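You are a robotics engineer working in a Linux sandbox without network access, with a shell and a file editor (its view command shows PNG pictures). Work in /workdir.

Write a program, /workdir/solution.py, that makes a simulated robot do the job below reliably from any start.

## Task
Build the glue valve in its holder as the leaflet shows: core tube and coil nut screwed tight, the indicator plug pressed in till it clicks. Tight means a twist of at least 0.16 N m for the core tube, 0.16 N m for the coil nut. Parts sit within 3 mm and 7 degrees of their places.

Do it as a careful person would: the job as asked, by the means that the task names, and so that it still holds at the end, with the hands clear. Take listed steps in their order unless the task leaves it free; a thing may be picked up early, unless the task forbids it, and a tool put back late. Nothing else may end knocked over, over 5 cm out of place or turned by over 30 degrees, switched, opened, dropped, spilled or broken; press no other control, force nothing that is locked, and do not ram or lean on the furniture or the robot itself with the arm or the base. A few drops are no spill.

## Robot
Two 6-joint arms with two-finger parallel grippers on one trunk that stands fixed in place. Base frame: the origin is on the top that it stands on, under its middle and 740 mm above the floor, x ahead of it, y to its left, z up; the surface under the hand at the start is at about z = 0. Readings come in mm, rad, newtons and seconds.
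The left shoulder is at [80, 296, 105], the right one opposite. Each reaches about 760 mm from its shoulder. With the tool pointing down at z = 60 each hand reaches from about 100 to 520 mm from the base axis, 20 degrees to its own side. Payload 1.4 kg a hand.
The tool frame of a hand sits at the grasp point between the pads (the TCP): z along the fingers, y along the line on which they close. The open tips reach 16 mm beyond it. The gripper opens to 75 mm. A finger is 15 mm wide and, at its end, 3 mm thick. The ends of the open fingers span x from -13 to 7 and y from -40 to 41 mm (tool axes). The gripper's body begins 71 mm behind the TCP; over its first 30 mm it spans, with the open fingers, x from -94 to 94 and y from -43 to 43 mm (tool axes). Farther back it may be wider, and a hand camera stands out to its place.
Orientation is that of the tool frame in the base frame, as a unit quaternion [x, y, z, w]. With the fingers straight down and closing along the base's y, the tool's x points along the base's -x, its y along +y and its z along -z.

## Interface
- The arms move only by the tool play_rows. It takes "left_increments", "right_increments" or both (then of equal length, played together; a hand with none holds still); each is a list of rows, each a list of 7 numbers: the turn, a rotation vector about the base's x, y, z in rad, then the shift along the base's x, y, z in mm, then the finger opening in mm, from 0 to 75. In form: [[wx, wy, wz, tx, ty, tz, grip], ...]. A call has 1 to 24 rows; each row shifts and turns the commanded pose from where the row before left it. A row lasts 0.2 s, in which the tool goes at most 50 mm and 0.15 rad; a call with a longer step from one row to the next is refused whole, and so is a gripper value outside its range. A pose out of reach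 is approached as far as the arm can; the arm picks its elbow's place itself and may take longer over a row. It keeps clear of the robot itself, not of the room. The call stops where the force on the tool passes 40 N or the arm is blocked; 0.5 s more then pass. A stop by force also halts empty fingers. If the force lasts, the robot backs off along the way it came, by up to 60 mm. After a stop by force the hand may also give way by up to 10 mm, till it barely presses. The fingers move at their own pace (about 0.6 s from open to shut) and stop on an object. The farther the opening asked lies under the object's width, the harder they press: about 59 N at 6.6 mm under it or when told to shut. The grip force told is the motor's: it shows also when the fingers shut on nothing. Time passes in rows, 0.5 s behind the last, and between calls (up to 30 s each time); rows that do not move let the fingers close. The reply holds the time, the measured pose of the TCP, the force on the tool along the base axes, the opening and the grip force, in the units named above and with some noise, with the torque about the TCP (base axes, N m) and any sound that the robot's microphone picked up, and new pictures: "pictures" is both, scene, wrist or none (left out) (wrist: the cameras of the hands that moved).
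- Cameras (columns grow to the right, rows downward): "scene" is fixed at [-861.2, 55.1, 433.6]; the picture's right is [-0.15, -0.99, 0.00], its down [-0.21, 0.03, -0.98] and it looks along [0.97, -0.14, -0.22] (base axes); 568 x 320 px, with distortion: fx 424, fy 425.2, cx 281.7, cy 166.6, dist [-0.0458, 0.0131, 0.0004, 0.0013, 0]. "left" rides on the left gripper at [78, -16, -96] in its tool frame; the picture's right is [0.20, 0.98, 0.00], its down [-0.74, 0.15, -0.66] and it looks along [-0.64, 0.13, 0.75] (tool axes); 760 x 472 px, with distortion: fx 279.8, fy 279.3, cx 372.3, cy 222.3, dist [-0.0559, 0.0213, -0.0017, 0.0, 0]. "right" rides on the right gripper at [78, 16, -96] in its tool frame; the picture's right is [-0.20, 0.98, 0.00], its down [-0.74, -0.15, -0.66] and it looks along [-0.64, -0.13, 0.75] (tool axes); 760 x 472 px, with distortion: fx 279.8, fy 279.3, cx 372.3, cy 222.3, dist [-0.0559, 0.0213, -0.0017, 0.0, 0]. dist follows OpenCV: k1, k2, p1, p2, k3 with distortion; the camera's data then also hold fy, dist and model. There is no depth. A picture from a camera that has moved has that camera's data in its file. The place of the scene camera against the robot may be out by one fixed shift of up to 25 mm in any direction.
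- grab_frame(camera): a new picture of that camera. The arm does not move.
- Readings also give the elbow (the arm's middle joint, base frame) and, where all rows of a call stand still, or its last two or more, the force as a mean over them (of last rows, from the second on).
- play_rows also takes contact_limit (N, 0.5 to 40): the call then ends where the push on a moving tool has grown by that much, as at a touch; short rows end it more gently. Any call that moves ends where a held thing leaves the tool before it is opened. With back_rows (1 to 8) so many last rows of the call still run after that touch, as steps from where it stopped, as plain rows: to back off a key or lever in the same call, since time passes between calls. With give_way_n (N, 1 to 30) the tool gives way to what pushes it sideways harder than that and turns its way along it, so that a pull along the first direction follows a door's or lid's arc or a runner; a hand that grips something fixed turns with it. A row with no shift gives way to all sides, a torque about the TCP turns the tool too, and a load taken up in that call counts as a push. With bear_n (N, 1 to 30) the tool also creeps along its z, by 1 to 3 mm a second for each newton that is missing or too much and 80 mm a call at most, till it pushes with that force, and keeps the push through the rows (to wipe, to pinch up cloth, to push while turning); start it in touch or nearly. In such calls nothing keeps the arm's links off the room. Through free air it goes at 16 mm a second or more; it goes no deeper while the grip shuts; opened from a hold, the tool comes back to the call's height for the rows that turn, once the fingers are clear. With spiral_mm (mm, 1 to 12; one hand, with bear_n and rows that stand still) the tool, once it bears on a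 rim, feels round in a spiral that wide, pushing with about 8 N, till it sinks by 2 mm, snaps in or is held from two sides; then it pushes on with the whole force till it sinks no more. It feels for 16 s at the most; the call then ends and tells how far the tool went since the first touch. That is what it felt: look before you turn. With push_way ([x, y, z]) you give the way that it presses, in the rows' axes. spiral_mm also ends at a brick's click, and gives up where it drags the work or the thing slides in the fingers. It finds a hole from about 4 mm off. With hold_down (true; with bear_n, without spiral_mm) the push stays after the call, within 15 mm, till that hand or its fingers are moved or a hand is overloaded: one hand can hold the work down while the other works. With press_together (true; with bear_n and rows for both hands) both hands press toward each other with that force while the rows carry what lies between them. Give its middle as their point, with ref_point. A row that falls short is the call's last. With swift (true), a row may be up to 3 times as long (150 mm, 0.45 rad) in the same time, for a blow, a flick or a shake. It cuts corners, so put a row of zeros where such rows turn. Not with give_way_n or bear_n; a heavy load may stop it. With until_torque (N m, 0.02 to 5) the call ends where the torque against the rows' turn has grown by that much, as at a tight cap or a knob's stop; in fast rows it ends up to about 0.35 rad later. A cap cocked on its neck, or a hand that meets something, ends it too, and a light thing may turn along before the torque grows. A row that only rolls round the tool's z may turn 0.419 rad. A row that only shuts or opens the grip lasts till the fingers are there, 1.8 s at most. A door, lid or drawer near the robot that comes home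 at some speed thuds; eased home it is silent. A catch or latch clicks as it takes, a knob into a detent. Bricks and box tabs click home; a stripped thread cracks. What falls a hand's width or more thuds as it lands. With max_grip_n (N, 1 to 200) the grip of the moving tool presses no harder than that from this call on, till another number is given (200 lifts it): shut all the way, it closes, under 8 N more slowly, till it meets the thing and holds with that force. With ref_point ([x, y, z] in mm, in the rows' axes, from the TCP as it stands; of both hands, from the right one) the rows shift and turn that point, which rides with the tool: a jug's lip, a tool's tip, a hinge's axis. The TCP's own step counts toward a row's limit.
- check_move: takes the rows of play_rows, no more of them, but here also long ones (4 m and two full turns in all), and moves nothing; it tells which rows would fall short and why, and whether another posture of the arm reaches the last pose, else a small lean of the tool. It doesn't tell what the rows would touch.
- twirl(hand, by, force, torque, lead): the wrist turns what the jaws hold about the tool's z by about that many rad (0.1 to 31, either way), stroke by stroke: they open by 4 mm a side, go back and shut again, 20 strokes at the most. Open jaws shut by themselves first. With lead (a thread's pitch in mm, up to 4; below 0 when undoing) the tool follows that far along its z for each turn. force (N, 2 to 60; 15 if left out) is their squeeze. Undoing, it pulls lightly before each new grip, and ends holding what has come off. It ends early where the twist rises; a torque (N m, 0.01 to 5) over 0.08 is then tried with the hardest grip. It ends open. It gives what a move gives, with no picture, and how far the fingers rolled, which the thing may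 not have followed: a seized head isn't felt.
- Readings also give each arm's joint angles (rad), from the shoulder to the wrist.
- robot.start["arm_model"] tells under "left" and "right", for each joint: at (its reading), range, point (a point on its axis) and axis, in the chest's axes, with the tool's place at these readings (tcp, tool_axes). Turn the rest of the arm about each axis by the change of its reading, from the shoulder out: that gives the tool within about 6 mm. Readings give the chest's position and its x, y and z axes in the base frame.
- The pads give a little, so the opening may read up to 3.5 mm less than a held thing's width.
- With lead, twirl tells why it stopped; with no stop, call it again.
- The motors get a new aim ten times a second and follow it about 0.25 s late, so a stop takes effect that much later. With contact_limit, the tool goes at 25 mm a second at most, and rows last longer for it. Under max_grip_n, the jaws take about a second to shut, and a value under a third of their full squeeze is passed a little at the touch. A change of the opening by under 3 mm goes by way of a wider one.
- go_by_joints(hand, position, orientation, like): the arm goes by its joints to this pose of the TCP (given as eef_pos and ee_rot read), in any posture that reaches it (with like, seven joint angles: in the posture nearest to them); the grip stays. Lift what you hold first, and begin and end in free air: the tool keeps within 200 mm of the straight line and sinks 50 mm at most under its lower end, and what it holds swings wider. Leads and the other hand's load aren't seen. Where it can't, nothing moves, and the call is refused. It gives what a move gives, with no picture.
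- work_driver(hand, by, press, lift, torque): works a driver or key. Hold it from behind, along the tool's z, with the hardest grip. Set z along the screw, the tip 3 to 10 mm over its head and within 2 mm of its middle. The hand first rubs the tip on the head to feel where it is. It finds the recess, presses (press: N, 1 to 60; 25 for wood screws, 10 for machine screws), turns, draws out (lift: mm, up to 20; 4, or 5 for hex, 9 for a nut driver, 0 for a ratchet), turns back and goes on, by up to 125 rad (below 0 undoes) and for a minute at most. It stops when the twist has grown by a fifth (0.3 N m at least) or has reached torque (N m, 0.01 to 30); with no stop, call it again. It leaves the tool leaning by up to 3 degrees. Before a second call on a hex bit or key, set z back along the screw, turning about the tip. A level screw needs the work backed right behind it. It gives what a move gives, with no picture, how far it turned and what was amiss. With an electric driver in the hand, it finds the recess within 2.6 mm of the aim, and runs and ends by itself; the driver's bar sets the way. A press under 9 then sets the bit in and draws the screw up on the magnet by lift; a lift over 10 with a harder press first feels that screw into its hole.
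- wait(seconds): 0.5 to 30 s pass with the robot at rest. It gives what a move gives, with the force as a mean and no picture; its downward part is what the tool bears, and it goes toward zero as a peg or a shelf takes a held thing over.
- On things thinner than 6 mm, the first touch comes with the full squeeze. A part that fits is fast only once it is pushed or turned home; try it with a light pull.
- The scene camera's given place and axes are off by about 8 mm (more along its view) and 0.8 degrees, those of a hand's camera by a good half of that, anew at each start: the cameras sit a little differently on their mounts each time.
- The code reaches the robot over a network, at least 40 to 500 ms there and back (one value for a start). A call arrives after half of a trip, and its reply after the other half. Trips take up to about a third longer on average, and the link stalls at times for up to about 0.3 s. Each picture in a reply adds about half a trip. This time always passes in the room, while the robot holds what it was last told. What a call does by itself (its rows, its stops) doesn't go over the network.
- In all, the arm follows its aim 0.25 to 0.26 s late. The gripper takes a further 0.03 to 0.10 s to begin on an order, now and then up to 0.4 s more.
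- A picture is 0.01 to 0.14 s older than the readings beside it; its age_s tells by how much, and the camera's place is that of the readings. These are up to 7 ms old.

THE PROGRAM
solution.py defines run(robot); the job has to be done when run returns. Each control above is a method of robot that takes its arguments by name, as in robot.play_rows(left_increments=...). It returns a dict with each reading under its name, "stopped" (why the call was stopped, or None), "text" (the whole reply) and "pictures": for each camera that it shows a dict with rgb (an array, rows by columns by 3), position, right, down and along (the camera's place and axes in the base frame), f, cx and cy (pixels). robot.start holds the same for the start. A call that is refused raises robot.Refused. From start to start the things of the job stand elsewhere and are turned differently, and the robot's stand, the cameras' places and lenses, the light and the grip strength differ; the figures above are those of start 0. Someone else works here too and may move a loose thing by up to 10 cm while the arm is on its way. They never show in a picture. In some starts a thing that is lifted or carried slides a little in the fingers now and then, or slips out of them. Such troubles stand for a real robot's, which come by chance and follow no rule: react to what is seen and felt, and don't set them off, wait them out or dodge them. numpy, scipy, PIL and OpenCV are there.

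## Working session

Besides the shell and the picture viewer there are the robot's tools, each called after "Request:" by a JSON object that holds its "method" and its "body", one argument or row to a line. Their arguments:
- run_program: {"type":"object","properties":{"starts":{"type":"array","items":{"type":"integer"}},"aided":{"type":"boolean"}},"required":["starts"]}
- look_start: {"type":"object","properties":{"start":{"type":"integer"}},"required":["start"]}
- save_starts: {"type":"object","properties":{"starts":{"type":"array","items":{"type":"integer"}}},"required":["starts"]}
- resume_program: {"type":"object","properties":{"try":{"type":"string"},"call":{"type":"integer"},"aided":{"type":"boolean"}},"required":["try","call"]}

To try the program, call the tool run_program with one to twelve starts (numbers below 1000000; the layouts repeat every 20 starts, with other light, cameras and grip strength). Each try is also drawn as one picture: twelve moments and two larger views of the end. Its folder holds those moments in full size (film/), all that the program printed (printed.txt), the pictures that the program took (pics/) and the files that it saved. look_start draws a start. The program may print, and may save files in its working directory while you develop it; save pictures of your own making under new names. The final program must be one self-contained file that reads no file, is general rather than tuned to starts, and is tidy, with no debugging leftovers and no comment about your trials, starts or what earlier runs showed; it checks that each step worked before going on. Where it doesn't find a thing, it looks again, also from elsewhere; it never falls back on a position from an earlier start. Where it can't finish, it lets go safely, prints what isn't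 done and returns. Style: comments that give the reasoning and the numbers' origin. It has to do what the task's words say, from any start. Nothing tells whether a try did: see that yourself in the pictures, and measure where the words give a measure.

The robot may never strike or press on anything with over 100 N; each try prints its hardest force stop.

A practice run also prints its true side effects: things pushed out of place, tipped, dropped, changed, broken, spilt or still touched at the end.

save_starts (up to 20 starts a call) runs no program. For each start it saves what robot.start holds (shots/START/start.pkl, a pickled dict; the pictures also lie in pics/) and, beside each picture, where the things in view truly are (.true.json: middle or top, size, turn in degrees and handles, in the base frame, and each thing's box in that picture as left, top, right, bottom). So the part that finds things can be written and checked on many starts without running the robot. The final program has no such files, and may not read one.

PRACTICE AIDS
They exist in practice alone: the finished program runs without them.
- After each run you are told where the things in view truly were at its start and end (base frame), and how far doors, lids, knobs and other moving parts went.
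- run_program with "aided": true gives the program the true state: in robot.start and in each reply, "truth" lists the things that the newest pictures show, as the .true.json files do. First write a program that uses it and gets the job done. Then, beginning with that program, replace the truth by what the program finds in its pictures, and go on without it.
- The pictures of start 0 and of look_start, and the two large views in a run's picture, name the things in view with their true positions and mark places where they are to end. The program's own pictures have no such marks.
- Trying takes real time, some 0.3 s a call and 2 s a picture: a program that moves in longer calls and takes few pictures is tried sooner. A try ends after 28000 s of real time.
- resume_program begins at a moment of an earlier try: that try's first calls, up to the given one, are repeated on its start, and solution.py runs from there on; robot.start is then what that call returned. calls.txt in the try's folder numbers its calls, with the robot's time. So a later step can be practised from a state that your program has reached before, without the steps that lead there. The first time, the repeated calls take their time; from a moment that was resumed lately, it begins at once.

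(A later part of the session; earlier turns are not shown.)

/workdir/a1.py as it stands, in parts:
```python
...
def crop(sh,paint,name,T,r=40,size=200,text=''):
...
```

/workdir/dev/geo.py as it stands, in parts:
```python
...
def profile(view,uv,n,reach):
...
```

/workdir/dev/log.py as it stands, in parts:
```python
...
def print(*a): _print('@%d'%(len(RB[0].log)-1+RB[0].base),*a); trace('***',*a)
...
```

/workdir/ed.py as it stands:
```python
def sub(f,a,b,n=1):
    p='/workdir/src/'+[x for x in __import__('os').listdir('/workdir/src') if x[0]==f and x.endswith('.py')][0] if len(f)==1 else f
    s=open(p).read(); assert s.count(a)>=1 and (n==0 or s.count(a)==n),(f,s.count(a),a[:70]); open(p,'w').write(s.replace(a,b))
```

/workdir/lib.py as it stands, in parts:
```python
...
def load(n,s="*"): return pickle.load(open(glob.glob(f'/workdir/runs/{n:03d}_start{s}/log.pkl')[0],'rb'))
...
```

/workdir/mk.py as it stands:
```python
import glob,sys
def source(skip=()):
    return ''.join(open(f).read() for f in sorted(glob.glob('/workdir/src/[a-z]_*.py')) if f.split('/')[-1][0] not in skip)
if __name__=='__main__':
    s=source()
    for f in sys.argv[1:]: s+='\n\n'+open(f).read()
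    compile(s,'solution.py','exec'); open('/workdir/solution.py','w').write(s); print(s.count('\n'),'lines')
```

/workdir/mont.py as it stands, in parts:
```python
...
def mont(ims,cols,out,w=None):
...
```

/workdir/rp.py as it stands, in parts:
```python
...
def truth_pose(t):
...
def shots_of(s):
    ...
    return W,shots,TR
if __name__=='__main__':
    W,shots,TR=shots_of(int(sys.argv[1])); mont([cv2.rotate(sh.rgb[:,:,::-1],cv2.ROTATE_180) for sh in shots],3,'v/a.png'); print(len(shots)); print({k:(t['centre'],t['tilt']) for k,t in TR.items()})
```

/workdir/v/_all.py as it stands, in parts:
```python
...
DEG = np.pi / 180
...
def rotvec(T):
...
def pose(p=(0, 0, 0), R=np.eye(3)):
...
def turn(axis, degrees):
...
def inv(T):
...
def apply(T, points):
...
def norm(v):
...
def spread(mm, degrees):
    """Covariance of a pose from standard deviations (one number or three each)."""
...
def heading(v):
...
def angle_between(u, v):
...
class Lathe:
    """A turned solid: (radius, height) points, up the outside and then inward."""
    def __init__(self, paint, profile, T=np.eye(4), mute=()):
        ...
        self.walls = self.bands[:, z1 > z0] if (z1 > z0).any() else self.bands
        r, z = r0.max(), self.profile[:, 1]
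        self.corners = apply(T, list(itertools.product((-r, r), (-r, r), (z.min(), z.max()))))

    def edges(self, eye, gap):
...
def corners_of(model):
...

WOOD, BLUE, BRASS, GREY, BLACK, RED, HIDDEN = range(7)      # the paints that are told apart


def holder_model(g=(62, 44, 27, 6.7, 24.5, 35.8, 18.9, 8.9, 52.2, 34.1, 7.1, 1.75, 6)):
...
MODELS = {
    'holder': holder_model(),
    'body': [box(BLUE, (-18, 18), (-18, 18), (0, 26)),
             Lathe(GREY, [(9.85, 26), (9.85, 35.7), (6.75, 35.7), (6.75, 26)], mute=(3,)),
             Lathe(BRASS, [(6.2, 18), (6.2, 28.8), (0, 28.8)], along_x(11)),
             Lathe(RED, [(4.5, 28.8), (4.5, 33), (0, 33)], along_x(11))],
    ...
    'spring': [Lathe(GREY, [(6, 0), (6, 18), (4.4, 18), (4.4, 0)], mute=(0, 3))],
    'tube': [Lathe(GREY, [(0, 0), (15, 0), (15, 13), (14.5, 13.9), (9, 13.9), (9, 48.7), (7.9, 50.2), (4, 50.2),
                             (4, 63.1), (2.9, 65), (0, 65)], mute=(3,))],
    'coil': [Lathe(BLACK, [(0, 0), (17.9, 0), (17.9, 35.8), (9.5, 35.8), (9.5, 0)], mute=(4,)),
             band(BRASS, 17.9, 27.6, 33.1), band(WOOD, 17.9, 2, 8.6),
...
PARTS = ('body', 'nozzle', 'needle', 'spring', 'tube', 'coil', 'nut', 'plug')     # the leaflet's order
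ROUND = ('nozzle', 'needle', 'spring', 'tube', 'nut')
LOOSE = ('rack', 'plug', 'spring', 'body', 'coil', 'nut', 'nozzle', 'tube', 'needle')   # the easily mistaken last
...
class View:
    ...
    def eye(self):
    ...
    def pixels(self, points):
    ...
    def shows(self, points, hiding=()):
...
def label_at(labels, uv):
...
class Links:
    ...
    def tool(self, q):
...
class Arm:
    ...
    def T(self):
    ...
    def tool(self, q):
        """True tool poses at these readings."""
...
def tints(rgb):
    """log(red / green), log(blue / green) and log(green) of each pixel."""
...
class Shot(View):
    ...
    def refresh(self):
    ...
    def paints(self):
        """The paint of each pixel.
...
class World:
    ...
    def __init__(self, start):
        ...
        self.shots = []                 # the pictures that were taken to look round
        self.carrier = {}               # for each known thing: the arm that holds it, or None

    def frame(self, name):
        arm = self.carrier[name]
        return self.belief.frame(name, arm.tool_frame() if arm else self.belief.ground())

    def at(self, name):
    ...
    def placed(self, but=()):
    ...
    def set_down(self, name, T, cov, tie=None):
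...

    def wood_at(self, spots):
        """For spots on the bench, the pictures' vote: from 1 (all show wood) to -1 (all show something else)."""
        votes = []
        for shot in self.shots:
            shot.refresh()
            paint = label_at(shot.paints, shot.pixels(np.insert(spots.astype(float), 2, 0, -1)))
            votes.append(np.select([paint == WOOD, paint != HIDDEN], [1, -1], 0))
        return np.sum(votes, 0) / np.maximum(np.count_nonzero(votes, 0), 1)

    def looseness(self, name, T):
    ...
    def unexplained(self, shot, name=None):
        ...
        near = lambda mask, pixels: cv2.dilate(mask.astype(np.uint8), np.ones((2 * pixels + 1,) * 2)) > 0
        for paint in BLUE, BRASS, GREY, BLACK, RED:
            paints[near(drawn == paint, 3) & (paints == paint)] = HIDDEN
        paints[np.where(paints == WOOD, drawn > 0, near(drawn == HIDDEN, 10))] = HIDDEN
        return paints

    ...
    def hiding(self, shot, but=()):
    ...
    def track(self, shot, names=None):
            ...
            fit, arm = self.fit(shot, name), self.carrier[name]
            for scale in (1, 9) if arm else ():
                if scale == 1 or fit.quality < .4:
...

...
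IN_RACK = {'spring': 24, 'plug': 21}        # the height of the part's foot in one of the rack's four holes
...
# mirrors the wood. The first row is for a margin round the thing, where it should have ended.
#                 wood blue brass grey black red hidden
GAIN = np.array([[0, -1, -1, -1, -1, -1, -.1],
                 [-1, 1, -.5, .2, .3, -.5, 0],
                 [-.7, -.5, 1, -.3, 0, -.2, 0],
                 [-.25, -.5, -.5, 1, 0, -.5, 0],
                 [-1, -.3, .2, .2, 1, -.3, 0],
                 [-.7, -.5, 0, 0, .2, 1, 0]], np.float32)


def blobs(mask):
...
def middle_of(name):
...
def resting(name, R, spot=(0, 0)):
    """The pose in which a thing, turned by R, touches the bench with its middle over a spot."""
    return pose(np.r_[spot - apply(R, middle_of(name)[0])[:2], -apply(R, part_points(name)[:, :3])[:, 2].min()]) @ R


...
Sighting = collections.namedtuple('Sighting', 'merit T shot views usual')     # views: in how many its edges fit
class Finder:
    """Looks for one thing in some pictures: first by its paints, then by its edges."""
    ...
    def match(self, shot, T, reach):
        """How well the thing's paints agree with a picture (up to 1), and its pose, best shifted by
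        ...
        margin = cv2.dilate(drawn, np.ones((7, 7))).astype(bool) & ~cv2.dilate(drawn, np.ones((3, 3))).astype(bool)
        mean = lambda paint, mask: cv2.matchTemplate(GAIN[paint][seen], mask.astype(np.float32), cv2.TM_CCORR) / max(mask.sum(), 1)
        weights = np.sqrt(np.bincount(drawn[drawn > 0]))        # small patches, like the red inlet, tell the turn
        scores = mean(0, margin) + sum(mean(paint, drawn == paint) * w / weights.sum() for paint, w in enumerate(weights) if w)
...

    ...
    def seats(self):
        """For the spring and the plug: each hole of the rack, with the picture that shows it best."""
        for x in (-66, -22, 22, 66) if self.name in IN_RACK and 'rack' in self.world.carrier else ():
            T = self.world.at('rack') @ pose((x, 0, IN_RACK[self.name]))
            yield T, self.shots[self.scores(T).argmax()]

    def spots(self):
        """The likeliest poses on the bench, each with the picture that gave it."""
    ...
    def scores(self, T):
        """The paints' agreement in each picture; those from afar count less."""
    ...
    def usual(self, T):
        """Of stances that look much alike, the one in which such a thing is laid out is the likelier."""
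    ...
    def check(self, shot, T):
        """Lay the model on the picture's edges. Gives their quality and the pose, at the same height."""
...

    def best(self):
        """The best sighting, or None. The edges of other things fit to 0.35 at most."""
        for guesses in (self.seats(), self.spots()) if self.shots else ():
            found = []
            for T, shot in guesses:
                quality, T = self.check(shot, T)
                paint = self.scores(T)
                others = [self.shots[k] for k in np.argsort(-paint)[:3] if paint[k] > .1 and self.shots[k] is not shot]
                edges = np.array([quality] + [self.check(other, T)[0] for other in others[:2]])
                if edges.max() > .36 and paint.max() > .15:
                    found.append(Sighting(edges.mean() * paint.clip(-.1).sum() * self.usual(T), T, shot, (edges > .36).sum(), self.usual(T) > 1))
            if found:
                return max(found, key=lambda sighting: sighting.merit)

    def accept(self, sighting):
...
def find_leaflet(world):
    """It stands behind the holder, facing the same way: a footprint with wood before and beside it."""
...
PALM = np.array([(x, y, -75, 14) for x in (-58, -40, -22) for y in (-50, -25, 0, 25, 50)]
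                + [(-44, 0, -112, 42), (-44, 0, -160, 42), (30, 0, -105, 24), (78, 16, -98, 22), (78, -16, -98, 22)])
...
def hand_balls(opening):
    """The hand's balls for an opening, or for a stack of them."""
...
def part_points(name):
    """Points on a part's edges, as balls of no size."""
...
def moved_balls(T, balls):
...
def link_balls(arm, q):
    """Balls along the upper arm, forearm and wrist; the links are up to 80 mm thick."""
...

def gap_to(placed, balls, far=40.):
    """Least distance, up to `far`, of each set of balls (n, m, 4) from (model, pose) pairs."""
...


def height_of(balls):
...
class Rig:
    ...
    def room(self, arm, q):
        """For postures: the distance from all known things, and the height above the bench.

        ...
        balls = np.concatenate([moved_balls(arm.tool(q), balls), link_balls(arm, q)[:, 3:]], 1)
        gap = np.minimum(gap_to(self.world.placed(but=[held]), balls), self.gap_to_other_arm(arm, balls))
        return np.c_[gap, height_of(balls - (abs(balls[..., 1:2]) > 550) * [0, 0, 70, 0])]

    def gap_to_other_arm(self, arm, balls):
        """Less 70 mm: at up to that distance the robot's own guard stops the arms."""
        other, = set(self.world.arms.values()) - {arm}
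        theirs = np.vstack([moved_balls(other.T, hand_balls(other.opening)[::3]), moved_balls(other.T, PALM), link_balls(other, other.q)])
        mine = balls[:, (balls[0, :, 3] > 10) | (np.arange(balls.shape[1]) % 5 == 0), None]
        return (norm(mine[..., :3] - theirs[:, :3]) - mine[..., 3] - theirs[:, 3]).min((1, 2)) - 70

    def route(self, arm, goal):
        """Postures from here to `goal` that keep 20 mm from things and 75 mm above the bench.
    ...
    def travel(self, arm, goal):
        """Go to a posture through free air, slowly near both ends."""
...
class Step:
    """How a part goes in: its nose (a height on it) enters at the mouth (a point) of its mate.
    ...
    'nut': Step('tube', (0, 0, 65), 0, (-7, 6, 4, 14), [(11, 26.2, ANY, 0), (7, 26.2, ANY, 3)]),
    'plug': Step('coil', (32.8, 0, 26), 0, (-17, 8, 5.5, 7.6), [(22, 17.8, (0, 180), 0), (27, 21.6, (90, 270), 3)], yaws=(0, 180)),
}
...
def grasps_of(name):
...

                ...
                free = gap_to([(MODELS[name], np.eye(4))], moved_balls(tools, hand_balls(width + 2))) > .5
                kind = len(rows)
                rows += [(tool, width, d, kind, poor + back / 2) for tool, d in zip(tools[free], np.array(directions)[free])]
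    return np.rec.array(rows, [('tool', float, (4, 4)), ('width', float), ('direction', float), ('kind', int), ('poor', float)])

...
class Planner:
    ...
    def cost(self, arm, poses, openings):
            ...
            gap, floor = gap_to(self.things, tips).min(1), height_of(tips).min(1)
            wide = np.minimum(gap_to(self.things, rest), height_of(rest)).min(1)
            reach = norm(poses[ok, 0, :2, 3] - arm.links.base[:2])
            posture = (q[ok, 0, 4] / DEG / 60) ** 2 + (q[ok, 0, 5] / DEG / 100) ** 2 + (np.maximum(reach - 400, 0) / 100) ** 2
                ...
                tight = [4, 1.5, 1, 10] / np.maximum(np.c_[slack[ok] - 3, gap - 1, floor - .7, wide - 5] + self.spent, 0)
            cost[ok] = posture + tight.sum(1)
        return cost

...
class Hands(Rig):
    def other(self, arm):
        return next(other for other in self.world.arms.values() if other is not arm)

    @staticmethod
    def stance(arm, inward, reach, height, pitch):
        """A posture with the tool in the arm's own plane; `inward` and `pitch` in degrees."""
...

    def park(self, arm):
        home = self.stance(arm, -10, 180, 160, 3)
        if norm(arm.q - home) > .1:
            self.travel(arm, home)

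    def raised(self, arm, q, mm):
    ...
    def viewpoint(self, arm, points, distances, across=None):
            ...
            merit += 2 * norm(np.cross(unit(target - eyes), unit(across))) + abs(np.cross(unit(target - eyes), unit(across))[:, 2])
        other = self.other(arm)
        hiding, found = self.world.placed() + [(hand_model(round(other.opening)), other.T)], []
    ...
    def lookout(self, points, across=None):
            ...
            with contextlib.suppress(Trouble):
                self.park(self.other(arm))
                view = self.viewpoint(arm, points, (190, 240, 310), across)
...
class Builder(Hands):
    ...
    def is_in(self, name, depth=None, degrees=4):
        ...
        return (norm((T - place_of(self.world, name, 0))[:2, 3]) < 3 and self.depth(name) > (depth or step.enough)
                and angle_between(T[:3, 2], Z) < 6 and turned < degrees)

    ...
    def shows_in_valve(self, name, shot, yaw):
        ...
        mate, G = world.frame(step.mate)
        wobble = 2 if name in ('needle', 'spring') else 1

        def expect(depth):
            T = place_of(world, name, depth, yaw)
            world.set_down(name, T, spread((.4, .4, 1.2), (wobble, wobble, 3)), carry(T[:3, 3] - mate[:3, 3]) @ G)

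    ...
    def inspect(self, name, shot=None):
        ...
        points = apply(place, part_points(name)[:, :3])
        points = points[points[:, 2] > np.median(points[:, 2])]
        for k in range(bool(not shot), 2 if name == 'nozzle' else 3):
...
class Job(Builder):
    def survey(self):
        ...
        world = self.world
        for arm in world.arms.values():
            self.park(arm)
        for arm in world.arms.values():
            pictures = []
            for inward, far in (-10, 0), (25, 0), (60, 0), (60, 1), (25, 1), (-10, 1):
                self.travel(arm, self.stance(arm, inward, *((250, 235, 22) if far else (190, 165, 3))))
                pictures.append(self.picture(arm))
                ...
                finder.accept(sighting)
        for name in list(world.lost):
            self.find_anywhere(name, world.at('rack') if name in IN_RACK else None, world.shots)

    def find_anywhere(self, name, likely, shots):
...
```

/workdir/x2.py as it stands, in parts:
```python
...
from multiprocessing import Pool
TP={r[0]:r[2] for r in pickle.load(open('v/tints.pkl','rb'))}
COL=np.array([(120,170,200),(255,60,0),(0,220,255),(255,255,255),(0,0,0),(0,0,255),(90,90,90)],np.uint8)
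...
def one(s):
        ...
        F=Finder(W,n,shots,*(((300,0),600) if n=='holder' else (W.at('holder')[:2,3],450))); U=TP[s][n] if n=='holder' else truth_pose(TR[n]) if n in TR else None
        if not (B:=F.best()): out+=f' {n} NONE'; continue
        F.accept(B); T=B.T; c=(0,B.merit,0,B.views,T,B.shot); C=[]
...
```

```bash
cd /workdir && cp -r src v/src_035 && cat > /tmp/e.py <<'E'
from ed import sub
sub('b','''        r, z = r0.max(), self.profile[:, 1]
        self.corners = apply(T, list(itertools.product((-r, r), (-r, r), (z.min(), z.max()))))
''','''        self.corners = apply(T, [(r * np.cos(a), r * np.sin(a), z) for r, z in profile for a in np.radians(range(0, 360, 30))])
''')
sub('c','''WOOD, BLUE, BRASS, GREY, BLACK, RED, HIDDEN = range(7)      # the paints that are told apart
''','''WOOD, BLUE, BRASS, GREY, BLACK, RED, HIDDEN = range(7)      # the paints that are told apart
MIRROR = 7                          # polished walls, which show the wood or the ceiling
''')
sub('c','''    'tube': [Lathe(GREY, [(0, 0), (15, 0), (15, 13), (14.5, 13.9), (9, 13.9), (9, 48.7), (7.9, 50.2), (4, 50.2),
                             (4, 63.1), (2.9, 65), (0, 65)], mute=(3,))],
''','''    'tube': [Lathe(MIRROR, [(0, 0), (15, 0), (15, 13)]),
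             Lathe(GREY, [(15, 13), (14.5, 13.9), (9, 13.9)], mute=(0, 1)),
             Lathe(MIRROR, [(9, 13.9), (9, 48.7)], mute=(0,)),
             Lathe(GREY, [(9, 48.7), (7.9, 50.2), (4, 50.2), (4, 63.1), (2.9, 65), (0, 65)], mute=(0,))],
''')
sub('h','''#                 wood blue brass grey black red hidden
GAIN = np.array([[0, -1, -1, -1, -1, -1, -.1],
                 [-1, 1, -.5, .2, .3, -.5, 0],
                 [-.7, -.5, 1, -.3, 0, -.2, 0],
                 [-.25, -.5, -.5, 1, 0, -.5, 0],
                 [-1, -.3, .2, .2, 1, -.3, 0],
                 [-.7, -.5, 0, 0, .2, 1, 0]], np.float32)
''','''#                wood blue brass grey black red hidden
GAIN = {WOOD: [0, -1, -1, -1, -1, -1, -.1],
        BLUE: [-1, 1, -.5, .2, .3, -.5, 0],
        BRASS: [-.7, -.5, 1, -.3, 0, -.2, 0],
        GREY: [-.25, -.5, -.5, 1, 0, -.5, 0],
        BLACK: [-1, -.3, .2, .2, 1, -.3, 0],
        RED: [-.7, -.5, 0, 0, .2, 1, 0],
        MIRROR: [0, -.5, 0, .7, 0, -.5, 0]}
''')
sub('h',"-apply(R, part_points(name)[:, :3])[:, 2].min()","-apply(R, corners_of(MODELS[name]))[:, 2].min()")
sub('h','''        mean = lambda paint, mask: cv2.matchTemplate(GAIN[paint][seen], mask.astype(np.float32), cv2.TM_CCORR) / max(mask.sum(), 1)
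''','''        total = lambda values, mask: cv2.matchTemplate(np.float32(values), np.float32(mask), cv2.TM_CCORR)
        mean = lambda paint, mask: total(np.take(GAIN[paint], seen), mask) / np.maximum(total(seen != HIDDEN, mask), .6 * mask.sum() + .1)
''')
sub('g','''        for paint in BLUE, BRASS, GREY, BLACK, RED:
            paints[near(drawn == paint, 3) & (paints == paint)] = HIDDEN
''','''        for paint, seen in *zip(*[(BLUE, BRASS, GREY, BLACK, RED)] * 2), (MIRROR, GREY), (MIRROR, BRASS):
            paints[near(drawn == paint, 3) & (paints == seen)] = HIDDEN
''')
sub('g','''            for scale in (1, 9) if arm else ():''','''            for scale in (1, 9) if arm is shot.arm else ():''')
sub('g','''    def wood_at(self, spots):
        """For spots on the bench, the pictures' vote: from 1 (all show wood) to -1 (all show something else)."""
        votes = []
        for shot in self.shots:
            shot.refresh()
            paint = label_at(shot.paints, shot.pixels(np.insert(spots.astype(float), 2, 0, -1)))
            votes.append(np.select([paint == WOOD, paint != HIDDEN], [1, -1], 0))
        return np.sum(votes, 0) / np.maximum(np.count_nonzero(votes, 0), 1)
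''','''    def wood_at(self, spots, paints=lambda shot: shot.paints):
        """For spots on the bench, the pictures' vote: from 1 (all show wood) to -1 (all show something else)."""
        votes = []
        for shot in self.shots:
            shot.refresh()
            paint = label_at(paints(shot), shot.pixels(np.insert(spots.astype(float), 2, 0, -1)))
            votes.append(np.select([paint == WOOD, paint != HIDDEN], [1, -1], 0))
        return np.sum(votes, 0) / np.maximum(np.count_nonzero(votes, 0), 1)

    def map_clutter(self):
        """For the bench in cells of 10 mm: how far it is to the next thing that is none of the job's."""
        strange = self.wood_at(10 * np.mgrid[-70:71, 0:71].T[..., ::-1], self.unexplained) < -.5
        strange = cv2.morphologyEx(strange.astype(np.uint8), cv2.MORPH_OPEN, np.ones((3, 3)))
        self.clutter = 10 * cv2.distanceTransform(1 - strange, cv2.DIST_L2, 5) - 5

    def gap_to_clutter(self, balls):
        """Such things are taken to be 75 mm high."""
        x, y = np.moveaxis(np.rint(balls[..., :2] / 10 + [0, 70]).clip(0, [70, 140]).astype(int), -1, 0)
        return (np.maximum(self.clutter[x, y], balls[..., 2] - 75) - balls[..., 3]).min(-1)
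''')
E
python3 /tmp/e.py; cat > a3.py <<'E'
from rp import *
from multiprocessing import Pool
TP={r[0]:r[2] for r in pickle.load(open('v/tints.pkl','rb'))}
def err(n,T,U):
    m=middle_of(n)[0]; d=norm(apply(T,m)-apply(U,m))
    if n in ROUND: a=angle_between(T[:3,2],U[:3,2])
    else:
        a=norm(rotvec(T@inv(U)))/DEG
        if n in('rack','plug'): a=min(a,norm(rotvec(T@turn(Z,180)@inv(U)))/DEG)
    return d,a
def one(s):
    cv2.setNumThreads(1); W,shots,TR=shots_of(s); t0=time.time(); W.shots=shots; out=f'{s}:'
    for n in ['holder',*LOOSE]:
        F=Finder(W,n,shots,*(((350,0),450) if n=='holder' else (W.at('holder')[:2,3],450))); U=TP[s][n] if n=='holder' else truth_pose(TR[n]) if n in TR else None
        if not (B:=F.best()): out+=f' {n} NONE'; continue
        ok=B.views>1 and B.usual
        if ok: F.accept(B)
        if n=='holder': W.set_down('leaflet',find_leaflet(W),spread(1,1)); out+=f" {W.at(n)[:2,3].round()} {heading(W.at(n)[:,0]):.0f}"
        e=err(n,W.at(n) if ok else B.T,U) if U is not None else (999,999)
        out+=f' {n[:4]}{B.views}'+('' if ok else '?')+(f'({B.merit:.1f})' if B.merit<.6 else '')+(f' BAD({e[0]:.0f},{e[1]:.0f})' if e[0]>20 or e[1]>10 else '')
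    W.map_clutter(); im=cv2.cvtColor(np.where(W.clutter<0,0,255).astype(np.uint8),cv2.COLOR_GRAY2BGR); im=cv2.resize(im,None,fx=3,fy=3,interpolation=cv2.INTER_NEAREST)
    for k,t in TR.items(): cv2.circle(im,(int((t['centre'][1]+705)*.3),int((t['centre'][0]+5)*.3)),3,(0,160,0) if k in MODELS else (0,0,255),-1)
    im=cv2.copyMakeBorder(cv2.rotate(im,cv2.ROTATE_180),2,2,2,2,0,value=(255,0,0)); cv2.putText(im,str(s),(200,205),0,.5,(255,0,255),1); cv2.imwrite(f'v/cl_{s:02d}.png',im)
    pickle.dump((W.belief.value,W.belief.P,W.carrier,W.clutter),open(f'v/w_{s:02d}.pkl','wb'))
    print(out,round(time.time()-t0),flush=True)
if __name__=='__main__':
    Pool(2).map(one,[int(a) for a in sys.argv[1:]] or range(20),1)
    mont(sorted(glob.glob('v/cl_*')),4,'v/a.png')
E
timeout 570 python3 a3.py
```

```text
0: [ 397. -130.] -44 hold3 rack3 plug3 spri3 body3 coil3 nut3 nozz3 tube3 need3 39
1: [ 379. -169.] -90 hold3 rack3 plug3(0.5) spri2(-0.0) body3 coil3 nut3 nozz3 tube3 need3 40
2: [379. 134.] -89 hold2 rack3 plug3 spri3 body3 coil3 nut3 nozz3 tube3 need3 45
3: [334. -20.] -90 hold3 rack3 plug3 spri3 body3 coil3 nut3 nozz3 tube2 need2 49
4: [373. -74.] -91 hold3 rack3 plug3 spri3 body3 coil3 nut3 nozzle NONE tube3 need3 38
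5: [326.  31.] -90 hold3 rack3 plug3 spri3 body3 coil3 nut3 nozz3 tube3 need3 49
6: [ 378. -135.] -45 hold3 rack3 plug3 spri3 body3 coil3 nut3 nozz3 tube3(0.6) need3 BAD(18,17) 42
7: [368.  35.] -88 hold3 rack3 plug3(0.4) spri3 body3 coil3 nut3 nozz3 tube3 need2 48
8: [367. 132.] -90 hold3 rack3 plug3 spri3 body3 coil3 nut3 nozz2?(0.1) BAD(9,180) tube3 need2(0.3) 45
9: [ 390. -163.] -89 hold3 rack3 plug2(0.3) spri3 body3 coil3 nut3 nozz3 tube3 need3 37
10: [366.  35.] -89 hold3 rack3 plug3 spri3 body3 coil3 nut3 nozz3? tube3 need3 40
11: [ 375. -169.] -90 hold3 rack3 plug3(0.4) spri2 body3 coil3 nut3 nozz3 tube3 need2 37
12: [314. -75.] -47 hold3 rack3 plug3 spri3 body3 coil3 nut2(0.3) nozz3 tube3 needle NONE 40
13: [376. 134.] -90 hold3 rack3 plug3 spri3 body3 coil3 nut3 nozz3(0.3) tube3(0.3) need3 45
14: [367. -75.] -91 hold3 rack3 plug3 spri3 body3 coil3 nut3 nozz3 tube3 need3(0.5) 41
15: [377.  25.] -91 hold3 rack3 plug3 spri3 body3 coil3(0.6) nut3 nozz3 tube3 need3 36
16: [328.  28.] -90 hold3 rack3 plug3 spri3 body3 coil3 nut3 nozz3 tube3 need2 42
17: [330. -21.] -90 hold3 rack3 plug3 spri2 body3 coil3 nut3 nozz3(0.4) tube3 need2 45
18: [373. 123.] -92 hold3 rack3 plug3 spri3 body2 coil3 nut3 nozz3 tube3 need3 41
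19: [385.  22.] -92 hold3 rack3 plug2?(-0.0) BAD(266,56) spri2 body3 coil3 nut3 nozz3 tube3 need3 46
```

View /workdir/v/a.png

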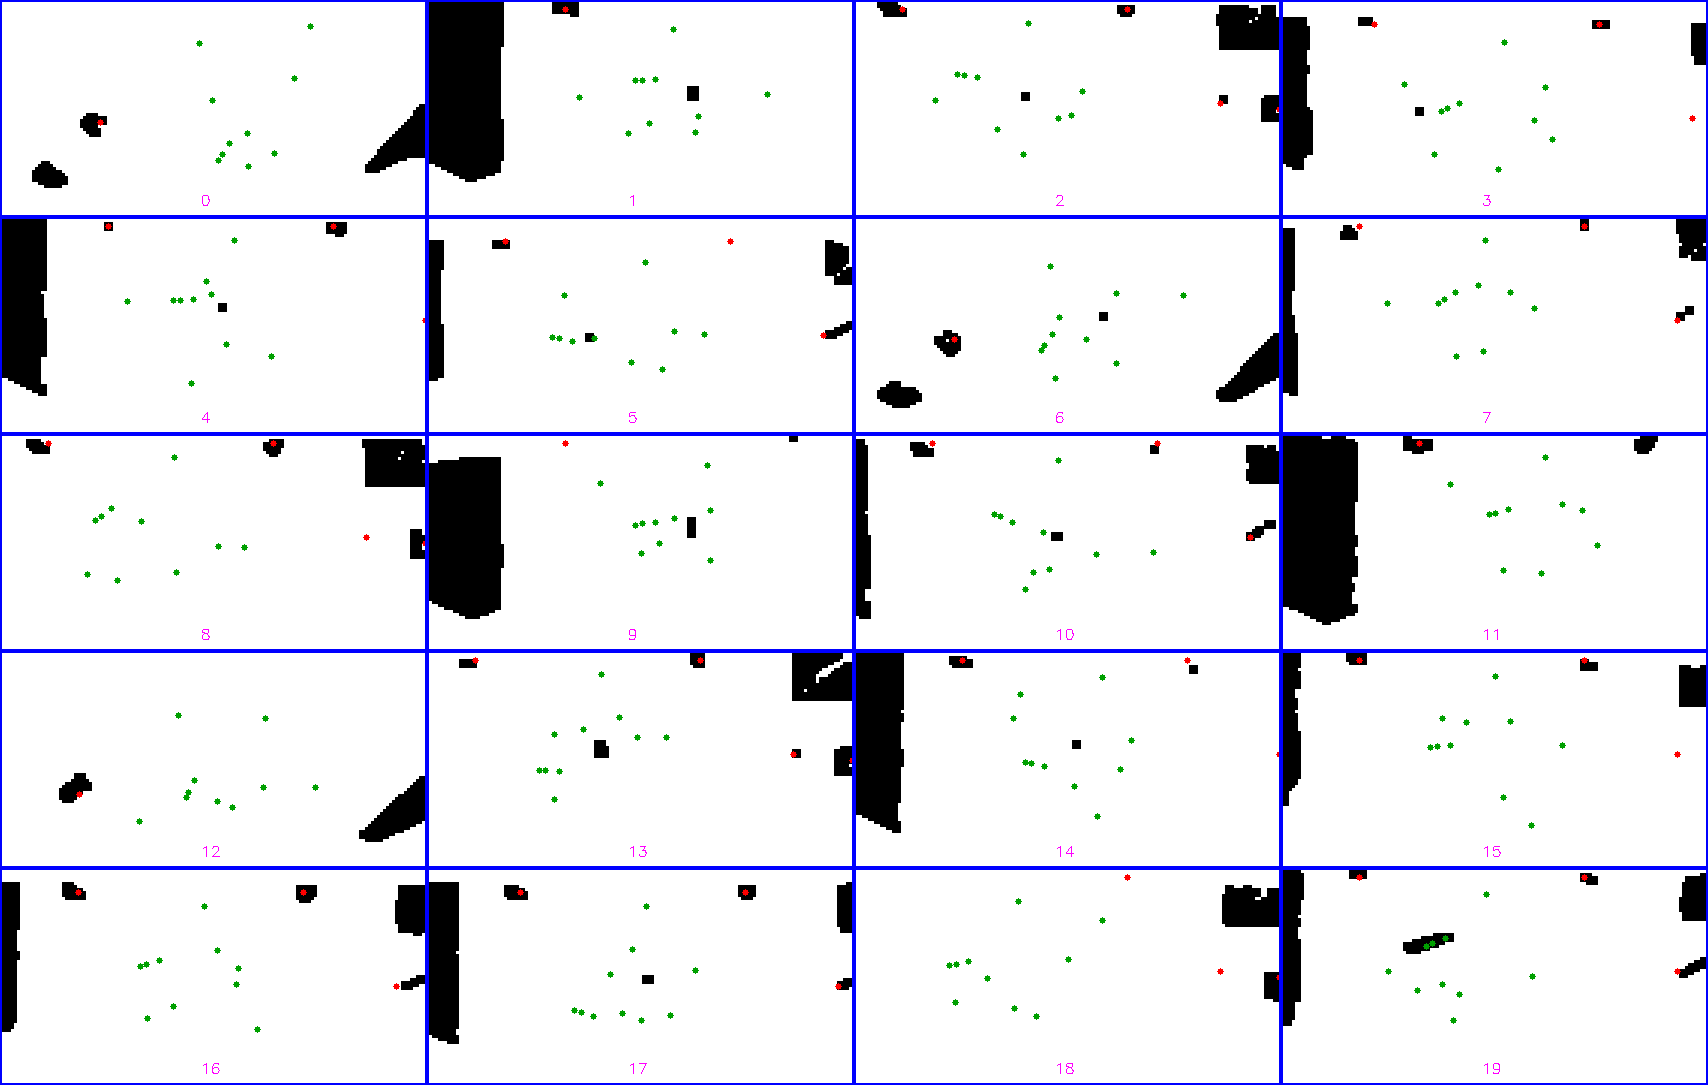

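```bash
cd /workdir && cat > a4.py <<'E'
from a1 import *
s=int(sys.argv[1]); name=sys.argv[2]
W,shots,TR=shots_of(s); v,P,c,cl=pickle.load(open(f'v/w_{s:02d}.pkl','rb')); W.belief.value.update(v); W.belief.P=P; W.carrier=c; W.shots=shots
U=truth_pose(TR[name]); print(W.at('rack')[:3,3],heading(W.at('rack')[:,0]),TR['rack']['centre'],TR['rack']['yaw']); F=Finder(W,name,shots,W.at('holder')[:2,3],450); ims=[]
for k,sh in enumerate(shots):
    sc,T=F.match(sh,U,5); q=F.check(sh,T)[0]
    im=crop(sh,F.paints[sh],name,T,r=50,text=f'{k} p{sc:.2f} e{q:.2f} d{norm(sh.eye-U[:3,3]):.0f}')
    if im is not None: ims.append(im)
mont(ims[:20],4,'v/a.png')
E
python3 a4.py 19 plug
```

```text
[463.01 215.68   0.  ] 110.58164577404608 [451.0, 225.0, 15.0] -68.0
```

View /workdir/v/a.png

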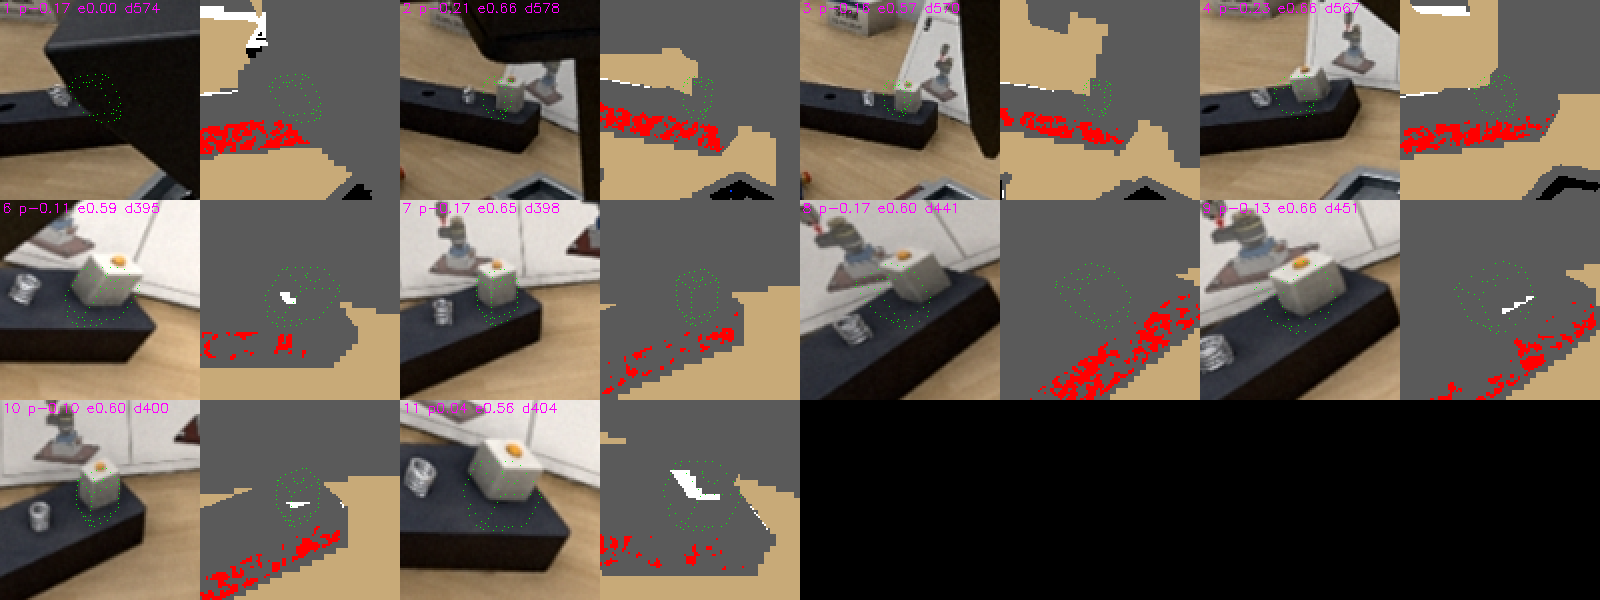

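```bash
cd /workdir && cat > a5.py <<'E'
from a1 import *
from multiprocessing import Pool
def one(s):
    cv2.setNumThreads(1)
    W,shots,TR=shots_of(s); v,P,c,cl=pickle.load(open(f'v/w_{s:02d}.pkl','rb')); W.belief.value.update(v); W.belief.P=P; W.carrier={k:None for k in('holder','leaflet','rack')}; W.shots=shots; out=f'{s}'
    for name in('plug','spring'):
        F=Finder(W,name,shots,W.at('holder')[:2,3],450); out+=f' | {name}'
        for x in (-66,-22,22,66):
            T=W.at('rack')@pose((x,0,IN_RACK[name])); true=norm((T[:2,3]-TR[name]['centre'][:2]))<22
            size=[sh.shows(apply(T,part_points(name)[:,:3]),W.hiding(sh,but=[name])).mean()/norm(sh.eye-T[:3,3]) for sh in shots]
            e=[F.check(shots[k],T)[0] for k in np.argsort(size)[::-1][:3]]
            out+=' '+'*'*int(true)+'/'.join('%02.0f'%(100*q) for q in e)
    print(out,flush=True)
if __name__=='__main__': Pool(2).map(one,range(20),1)
E
timeout 500 python3 a5.py
```

```text
1 | plug *69/78/56 32/23/34 18/17/24 12/18/22 | spring 16/13/12 *40/35/38 35/18/08 12/04/03
0 | plug *75/73/74 31/17/25 19/21/22 15/19/20 | spring 13/18/18 *53/63/60 34/27/18 17/15/19
2 | plug *69/79/76 21/33/23 06/23/18 28/06/23 | spring 28/26/15 *48/45/50 10/37/05 11/05/02
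3 | plug *71/73/64 31/18/23 18/17/21 21/28/42 | spring 29/19/19 *49/52/46 43/31/34 14/15/12
4 | plug *78/76/64 33/28/23 23/25/20 19/20/33 | spring 19/11/13 *53/51/50 37/33/18 13/00/15
5 | plug 22/22/23 19/19/17 22/27/31 *84/78/72 | spring 19/18/14 29/28/18 *68/72/62 17/19/16
7 | plug 16/24/14 21/21/12 24/28/12 *60/71/60 | spring 07/13/11 41/32/38 *42/43/45 16/14/12
6 | plug 15/16/25 12/23/24 21/29/21 *75/74/73 | spring 14/14/13 34/37/32 *52/52/54 17/08/21
8 | plug *64/68/66 22/23/18 26/23/21 29/14/30 | spring 19/23/25 *46/43/36 31/34/15 07/06/01
9 | plug 20/12/15 17/17/22 36/25/26 *76/68/70 | spring 06/15/00 33/33/08 *48/47/41 26/16/16
10 | plug 23/25/26 22/21/18 19/33/30 *80/78/82 | spring 11/05/08 25/32/04 *53/57/52 29/24/30
11 | plug 17/14/15 19/20/16 32/29/34 *72/59/63 | spring 08/08/03 28/02/32 *44/46/48 13/15/14
12 | plug 17/18/23 18/18/23 18/22/23 *77/74/75 | spring 20/18/12 31/27/24 *68/69/63 08/35/18
13 | plug *72/71/65 29/17/23 19/17/19 23/24/22 | spring 17/19/09 *71/69/59 34/32/29 18/15/11
14 | plug *83/73/65 40/24/25 24/21/22 45/22/18 | spring 21/04/19 *53/52/56 42/29/32 14/17/14
15 | plug *77/80/67 28/35/22 25/17/23 37/21/24 | spring 21/20/13 *54/49/49 34/39/21 14/12/02
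16 | plug *70/77/80 31/26/28 18/22/26 43/38/25 | spring 09/21/25 *54/48/58 23/30/16 11/14/09
17 | plug 21/24/18 19/20/16 23/21/43 *64/61/73 | spring 20/20/09 31/40/37 *66/59/23 19/18/13
18 | plug 22/14/24 22/20/17 34/31/25 *77/76/75 | spring 16/00/06 24/26/07 *56/56/52 23/12/35
19 | plug *60/65/60 28/31/29 22/24/17 26/36/07 | spring 08/03/12 *46/45/49 30/32/03 17/12/02
```

```bash
cd /workdir && cat > /tmp/e.py <<'E'
from ed import sub
sub('h','''        """For the spring and the plug: each hole of the rack, with the picture that shows it best."""
        for x in (-66, -22, 22, 66) if self.name in IN_RACK and 'rack' in self.world.carrier else ():
            T = self.world.at('rack') @ pose((x, 0, IN_RACK[self.name]))
            yield T, self.shots[self.scores(T).argmax()]
''','''        """Sightings of the spring or the plug in the rack's holes.

        The white leaflet may be right behind them, so clear edges are enough; an empty hole's fit to 0.37 in the mean.
        """
        for x in (-66, -22, 22, 66) if self.name in IN_RACK and 'rack' in self.world.carrier else ():
            T = self.world.at('rack') @ pose((x, 0, IN_RACK[self.name]))
            points = apply(T, part_points(self.name)[:, :3])
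            size = {shot: shot.shows(points, self.world.hiding(shot, but=[self.name])).mean() / norm(shot.eye - T[:3, 3]) for shot in self.shots}
            shots = [shot for shot in sorted(size, key=size.get, reverse=True)[:3] if size[shot] >= max(size.values()) / 2]
            edges, poses = map(np.array, zip(*(self.check(shot, T) for shot in shots)))
            if edges.mean() > .45 or edges.max() > .36 and self.scores(T).max() > .15:
                yield Sighting(edges.mean(), poses[edges.argmax()], shots[edges.argmax()], (edges > .36).sum(), True)
''')
sub('h','''    def best(self):
        """The best sighting, or None. The edges of other things fit to 0.35 at most."""
        for guesses in (self.seats(), self.spots()) if self.shots else ():
            found = []
            for T, shot in guesses:
                quality, T = self.check(shot, T)
                paint = self.scores(T)
                others = [self.shots[k] for k in np.argsort(-paint)[:3] if paint[k] > .1 and self.shots[k] is not shot]
                edges = np.array([quality] + [self.check(other, T)[0] for other in others[:2]])
                if edges.max() > .36 and paint.max() > .15:
                    found.append(Sighting(edges.mean() * paint.clip(-.1).sum() * self.usual(T), T, shot, (edges > .36).sum(), self.usual(T) > 1))
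            if found:
                return max(found, key=lambda sighting: sighting.merit)
''','''    def on_bench(self):
        """Sightings on the bench. The edges of other things fit to 0.35 at most."""
        for T, shot in self.spots():
            quality, T = self.check(shot, T)
            paint = self.scores(T)
            others = [self.shots[k] for k in np.argsort(-paint)[:3] if paint[k] > .1 and self.shots[k] is not shot]
            edges = np.array([quality] + [self.check(other, T)[0] for other in others[:2]])
            if edges.max() > .36 and paint.max() > .15:
                yield Sighting(edges.mean() * paint.clip(-.1).sum() * self.usual(T), T, shot, (edges > .36).sum(), self.usual(T) > 1)

    def best(self):
        found = self.shots and (list(self.seats()) or list(self.on_bench()))
        return max(found, key=lambda sighting: sighting.merit, default=None)
''')
sub('g','''        strange = self.wood_at(10 * np.mgrid[-70:71, 0:71].T[..., ::-1], self.unexplained) < -.5
        strange = cv2.morphologyEx(strange.astype(np.uint8), cv2.MORPH_OPEN, np.ones((3, 3)))
''','''        spots = 10 * np.mgrid[-70:71, 0:71].T[..., ::-1]
        apart = gap_to(self.placed(), np.insert(spots, 2, [[5], [0]], -1)[..., None, :]) > 20
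        strange = cv2.morphologyEx(np.uint8(apart & (self.wood_at(spots, self.unexplained) < -.5)), cv2.MORPH_OPEN, np.ones((3, 3)))
''')
sub('g','''        self.carrier = {}  ''','''        self.clutter = np.full((71, 141), 999.)
        self.carrier = {}  ''')
# guard between the arms
sub('i','''def gap_to(placed, balls''','''def gap_to_arm(arm, q, balls):
    """From an arm in a posture, less 60 mm: at up to that distance the robot's own guard stops the arms."""
    theirs = np.vstack([moved_balls(arm.tool(q), np.vstack([hand_balls(75)[::8], PALM[::2], PALM[-5:]])), link_balls(arm, q)])
    mine = balls[..., (balls.reshape(-1, *balls.shape[-2:])[0, :, 3] > 20) | (np.arange(balls.shape[-2]) % 4 == 0), None, :]
    return (norm(mine[..., :3] - theirs[:, :3]) - mine[..., 3] - theirs[:, 3]).min((-1, -2)) - 60


def gap_to(placed, balls''')
sub('j','''        gap = np.minimum(gap_to(self.world.placed(but=[held]), balls), self.gap_to_other_arm(arm, balls))
''','''        other = self.world.other(arm)
        gap = np.minimum(gap_to(self.world.placed(but=[held]), balls), gap_to_arm(other, other.q, balls))
''')
sub('j','''    def gap_to_other_arm(self, arm, balls):
        """Less 70 mm: at up to that distance the robot's own guard stops the arms."""
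        other, = set(self.world.arms.values()) - {arm}
        theirs = np.vstack([moved_balls(other.T, hand_balls(other.opening)[::3]), moved_balls(other.T, PALM), link_balls(other, other.q)])
        mine = balls[:, (balls[0, :, 3] > 10) | (np.arange(balls.shape[1]) % 5 == 0), None]
        return (norm(mine[..., :3] - theirs[:, :3]) - mine[..., 3] - theirs[:, 3]).min((1, 2)) - 70

''','')
sub('g','''    def frame(self, name):
        arm = self.carrier[name]''','''    def other(self, arm):
        return next(other for other in self.arms.values() if other is not arm)

    def frame(self, name):
        arm = self.carrier[name]''')
sub('l','''    def other(self, arm):
        return next(other for other in self.world.arms.values() if other is not arm)

''','')
sub('l','''    def park(self, arm):
        home = self.stance(arm, -10, 180, 160, 3)
        if norm(arm.q - home) > .1:
            self.travel(arm, home)
''','''    def choose_home(self, arm):
        """Where an idle arm waits: swung outward, as far as the wall allows."""
        homes = np.array([self.stance(arm, -outward, 210, 165, 3) for outward in (60, 75, 45, 30, 15)])
        arm.home = homes[np.minimum(self.room(arm, homes)[:, 0], 35).argmax()]

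    def park(self, arm):
        if norm(arm.q - arm.home) > .1:
            self.travel(arm, arm.home)

    def make_way(self, arm):
        """Park the other arm; if this one bars its way, this one first."""
        try:
            self.park(self.world.other(arm))
        except Trouble:
            self.park(arm)
            self.park(self.world.other(arm))
''')
sub('l','self.park(self.other(arm))','self.make_way(arm)',0)
sub('m','self.park(self.other(arm))','self.make_way(arm)',0)
sub('l','self.other(arm)','self.world.other(arm)',0)
sub('m','self.other(arm)','self.world.other(arm)',0)
sub('n','''        for arm in world.arms.values():
            self.park(arm)
        for arm in world.arms.values():
            pictures''','''        for arm in world.arms.values():
            arm.home = self.stance(arm, -10, 180, 160, 3)
            self.park(arm)
        for arm in world.arms.values():
            pictures''')
sub('n','''        for name in list(world.lost):
            self.find_anywhere(name, world.at('rack') if name in IN_RACK else None, world.shots)
''','''        for arm in world.arms.values():
            self.choose_home(arm)
        for name in list(world.lost):
            self.find_anywhere(name, world.at('rack') if name in IN_RACK else None, world.shots)
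        world.map_clutter()
''')
sub('k','''            wide = np.minimum(gap_to(self.things, rest), height_of(rest)).min(1)
''','''            other = self.world.other(arm)
            wide = np.min([gap_to(self.things, rest), height_of(rest)], (0, 2))
            wide = np.minimum(wide, gap_to_arm(other, other.home, rest[:, 0]) + 5)
''')
sub('k','''            cost[ok] = posture + tight.sum(1)
''','''            # What looks like clutter may be the floor beyond the bench's edge, so it only weighs heavily.
            cost[ok] = posture + tight.sum(1) + 25 * (self.world.gap_to_clutter(rest[:, 0]) < 10)
''')
sub('k',"Step('coil', (32.8, 0, 26), 0, (-17, 8, 5.5, 7.6)","Step('coil', (33.3, 0, 26), 0, (-17, 8, 5.5, 8)")
sub('k','''                kind = len(rows)
                rows += [(tool, width, d, kind, poor + back / 2) for tool, d in zip(tools[free], np.array(directions)[free])]
''','''                # The hand may come 4 mm too deep; a finger should not then land on the part.
                risky = gap_to([(MODELS[name], np.eye(4))], moved_balls(tools @ pose(4 * Z), hand_balls(width + 12))) < .5
                kind = len(rows)
                rows += [(tools[k], width, directions[k], kind, poor + back / 2 + 8 * risky[k]) for k in np.flatnonzero(free)]
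''')
sub('m','points = points[points[:, 2] > np.median(points[:, 2])]','points = points[points[:, 2] >= np.median(points[:, 2])]')
sub('m','''        wobble = 2 if name in ('needle', 'spring') else 1
''','''        play, wobble = {'needle': (.4, 2), 'spring': (1, 3)}.get(name, (.4, 1))
''')
sub('m','spread((.4, .4, 1.2), (wobble, wobble, 3))','spread((play, play, 1.2), (wobble, wobble, 3))')
sub('m',"and angle_between(T[:3, 2], Z) < 6 and turned < degrees)","and angle_between(T[:3, 2], Z) < 6 + 6 * (name == 'spring') and turned < degrees)")
E
python3 /tmp/e.py; python3 - <<'E'
import sys; sys.path.insert(0,'/workdir')
import os; os.chdir('/workdir')
from lib import *
for n in PARTS:
    G=grasps_of(n); print(n,len(G),np.unique(G.poor.round(1),return_counts=True))
E
```

```text
body 818 (array([ 0.,  1.,  3.,  4., 11., 12.]), array([ 82,  52,  88, 108, 288, 200]))
nozzle 8064 (array([0. , 1. , 1.8, 2. , 3. , 3.8, 4. , 5. , 5.8]), array([1476,  936,  936, 1476,  936,  936,  288,  540,  540]))
needle 6696 (array([0. , 1. , 1.8, 3. , 4. , 4.8]), array([1476,  936,  936, 1476,  936,  936]))
spring 6696 (array([0. , 1. , 1.8, 3. , 4. , 4.8]), array([1476,  936,  936, 1476,  936,  936]))
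tube 1656 (array([0., 1.]), array([1008,  648]))
coil 2272 (array([ 0.,  1.,  4.,  5., 12., 13.]), array([418, 288, 728, 496, 266,  76]))
nut 4824 (array([0., 1., 3., 4.]), array([1476,  936, 1476,  936]))
plug 268 (array([0., 1., 3., 4.]), array([82, 52, 82, 52]))
```

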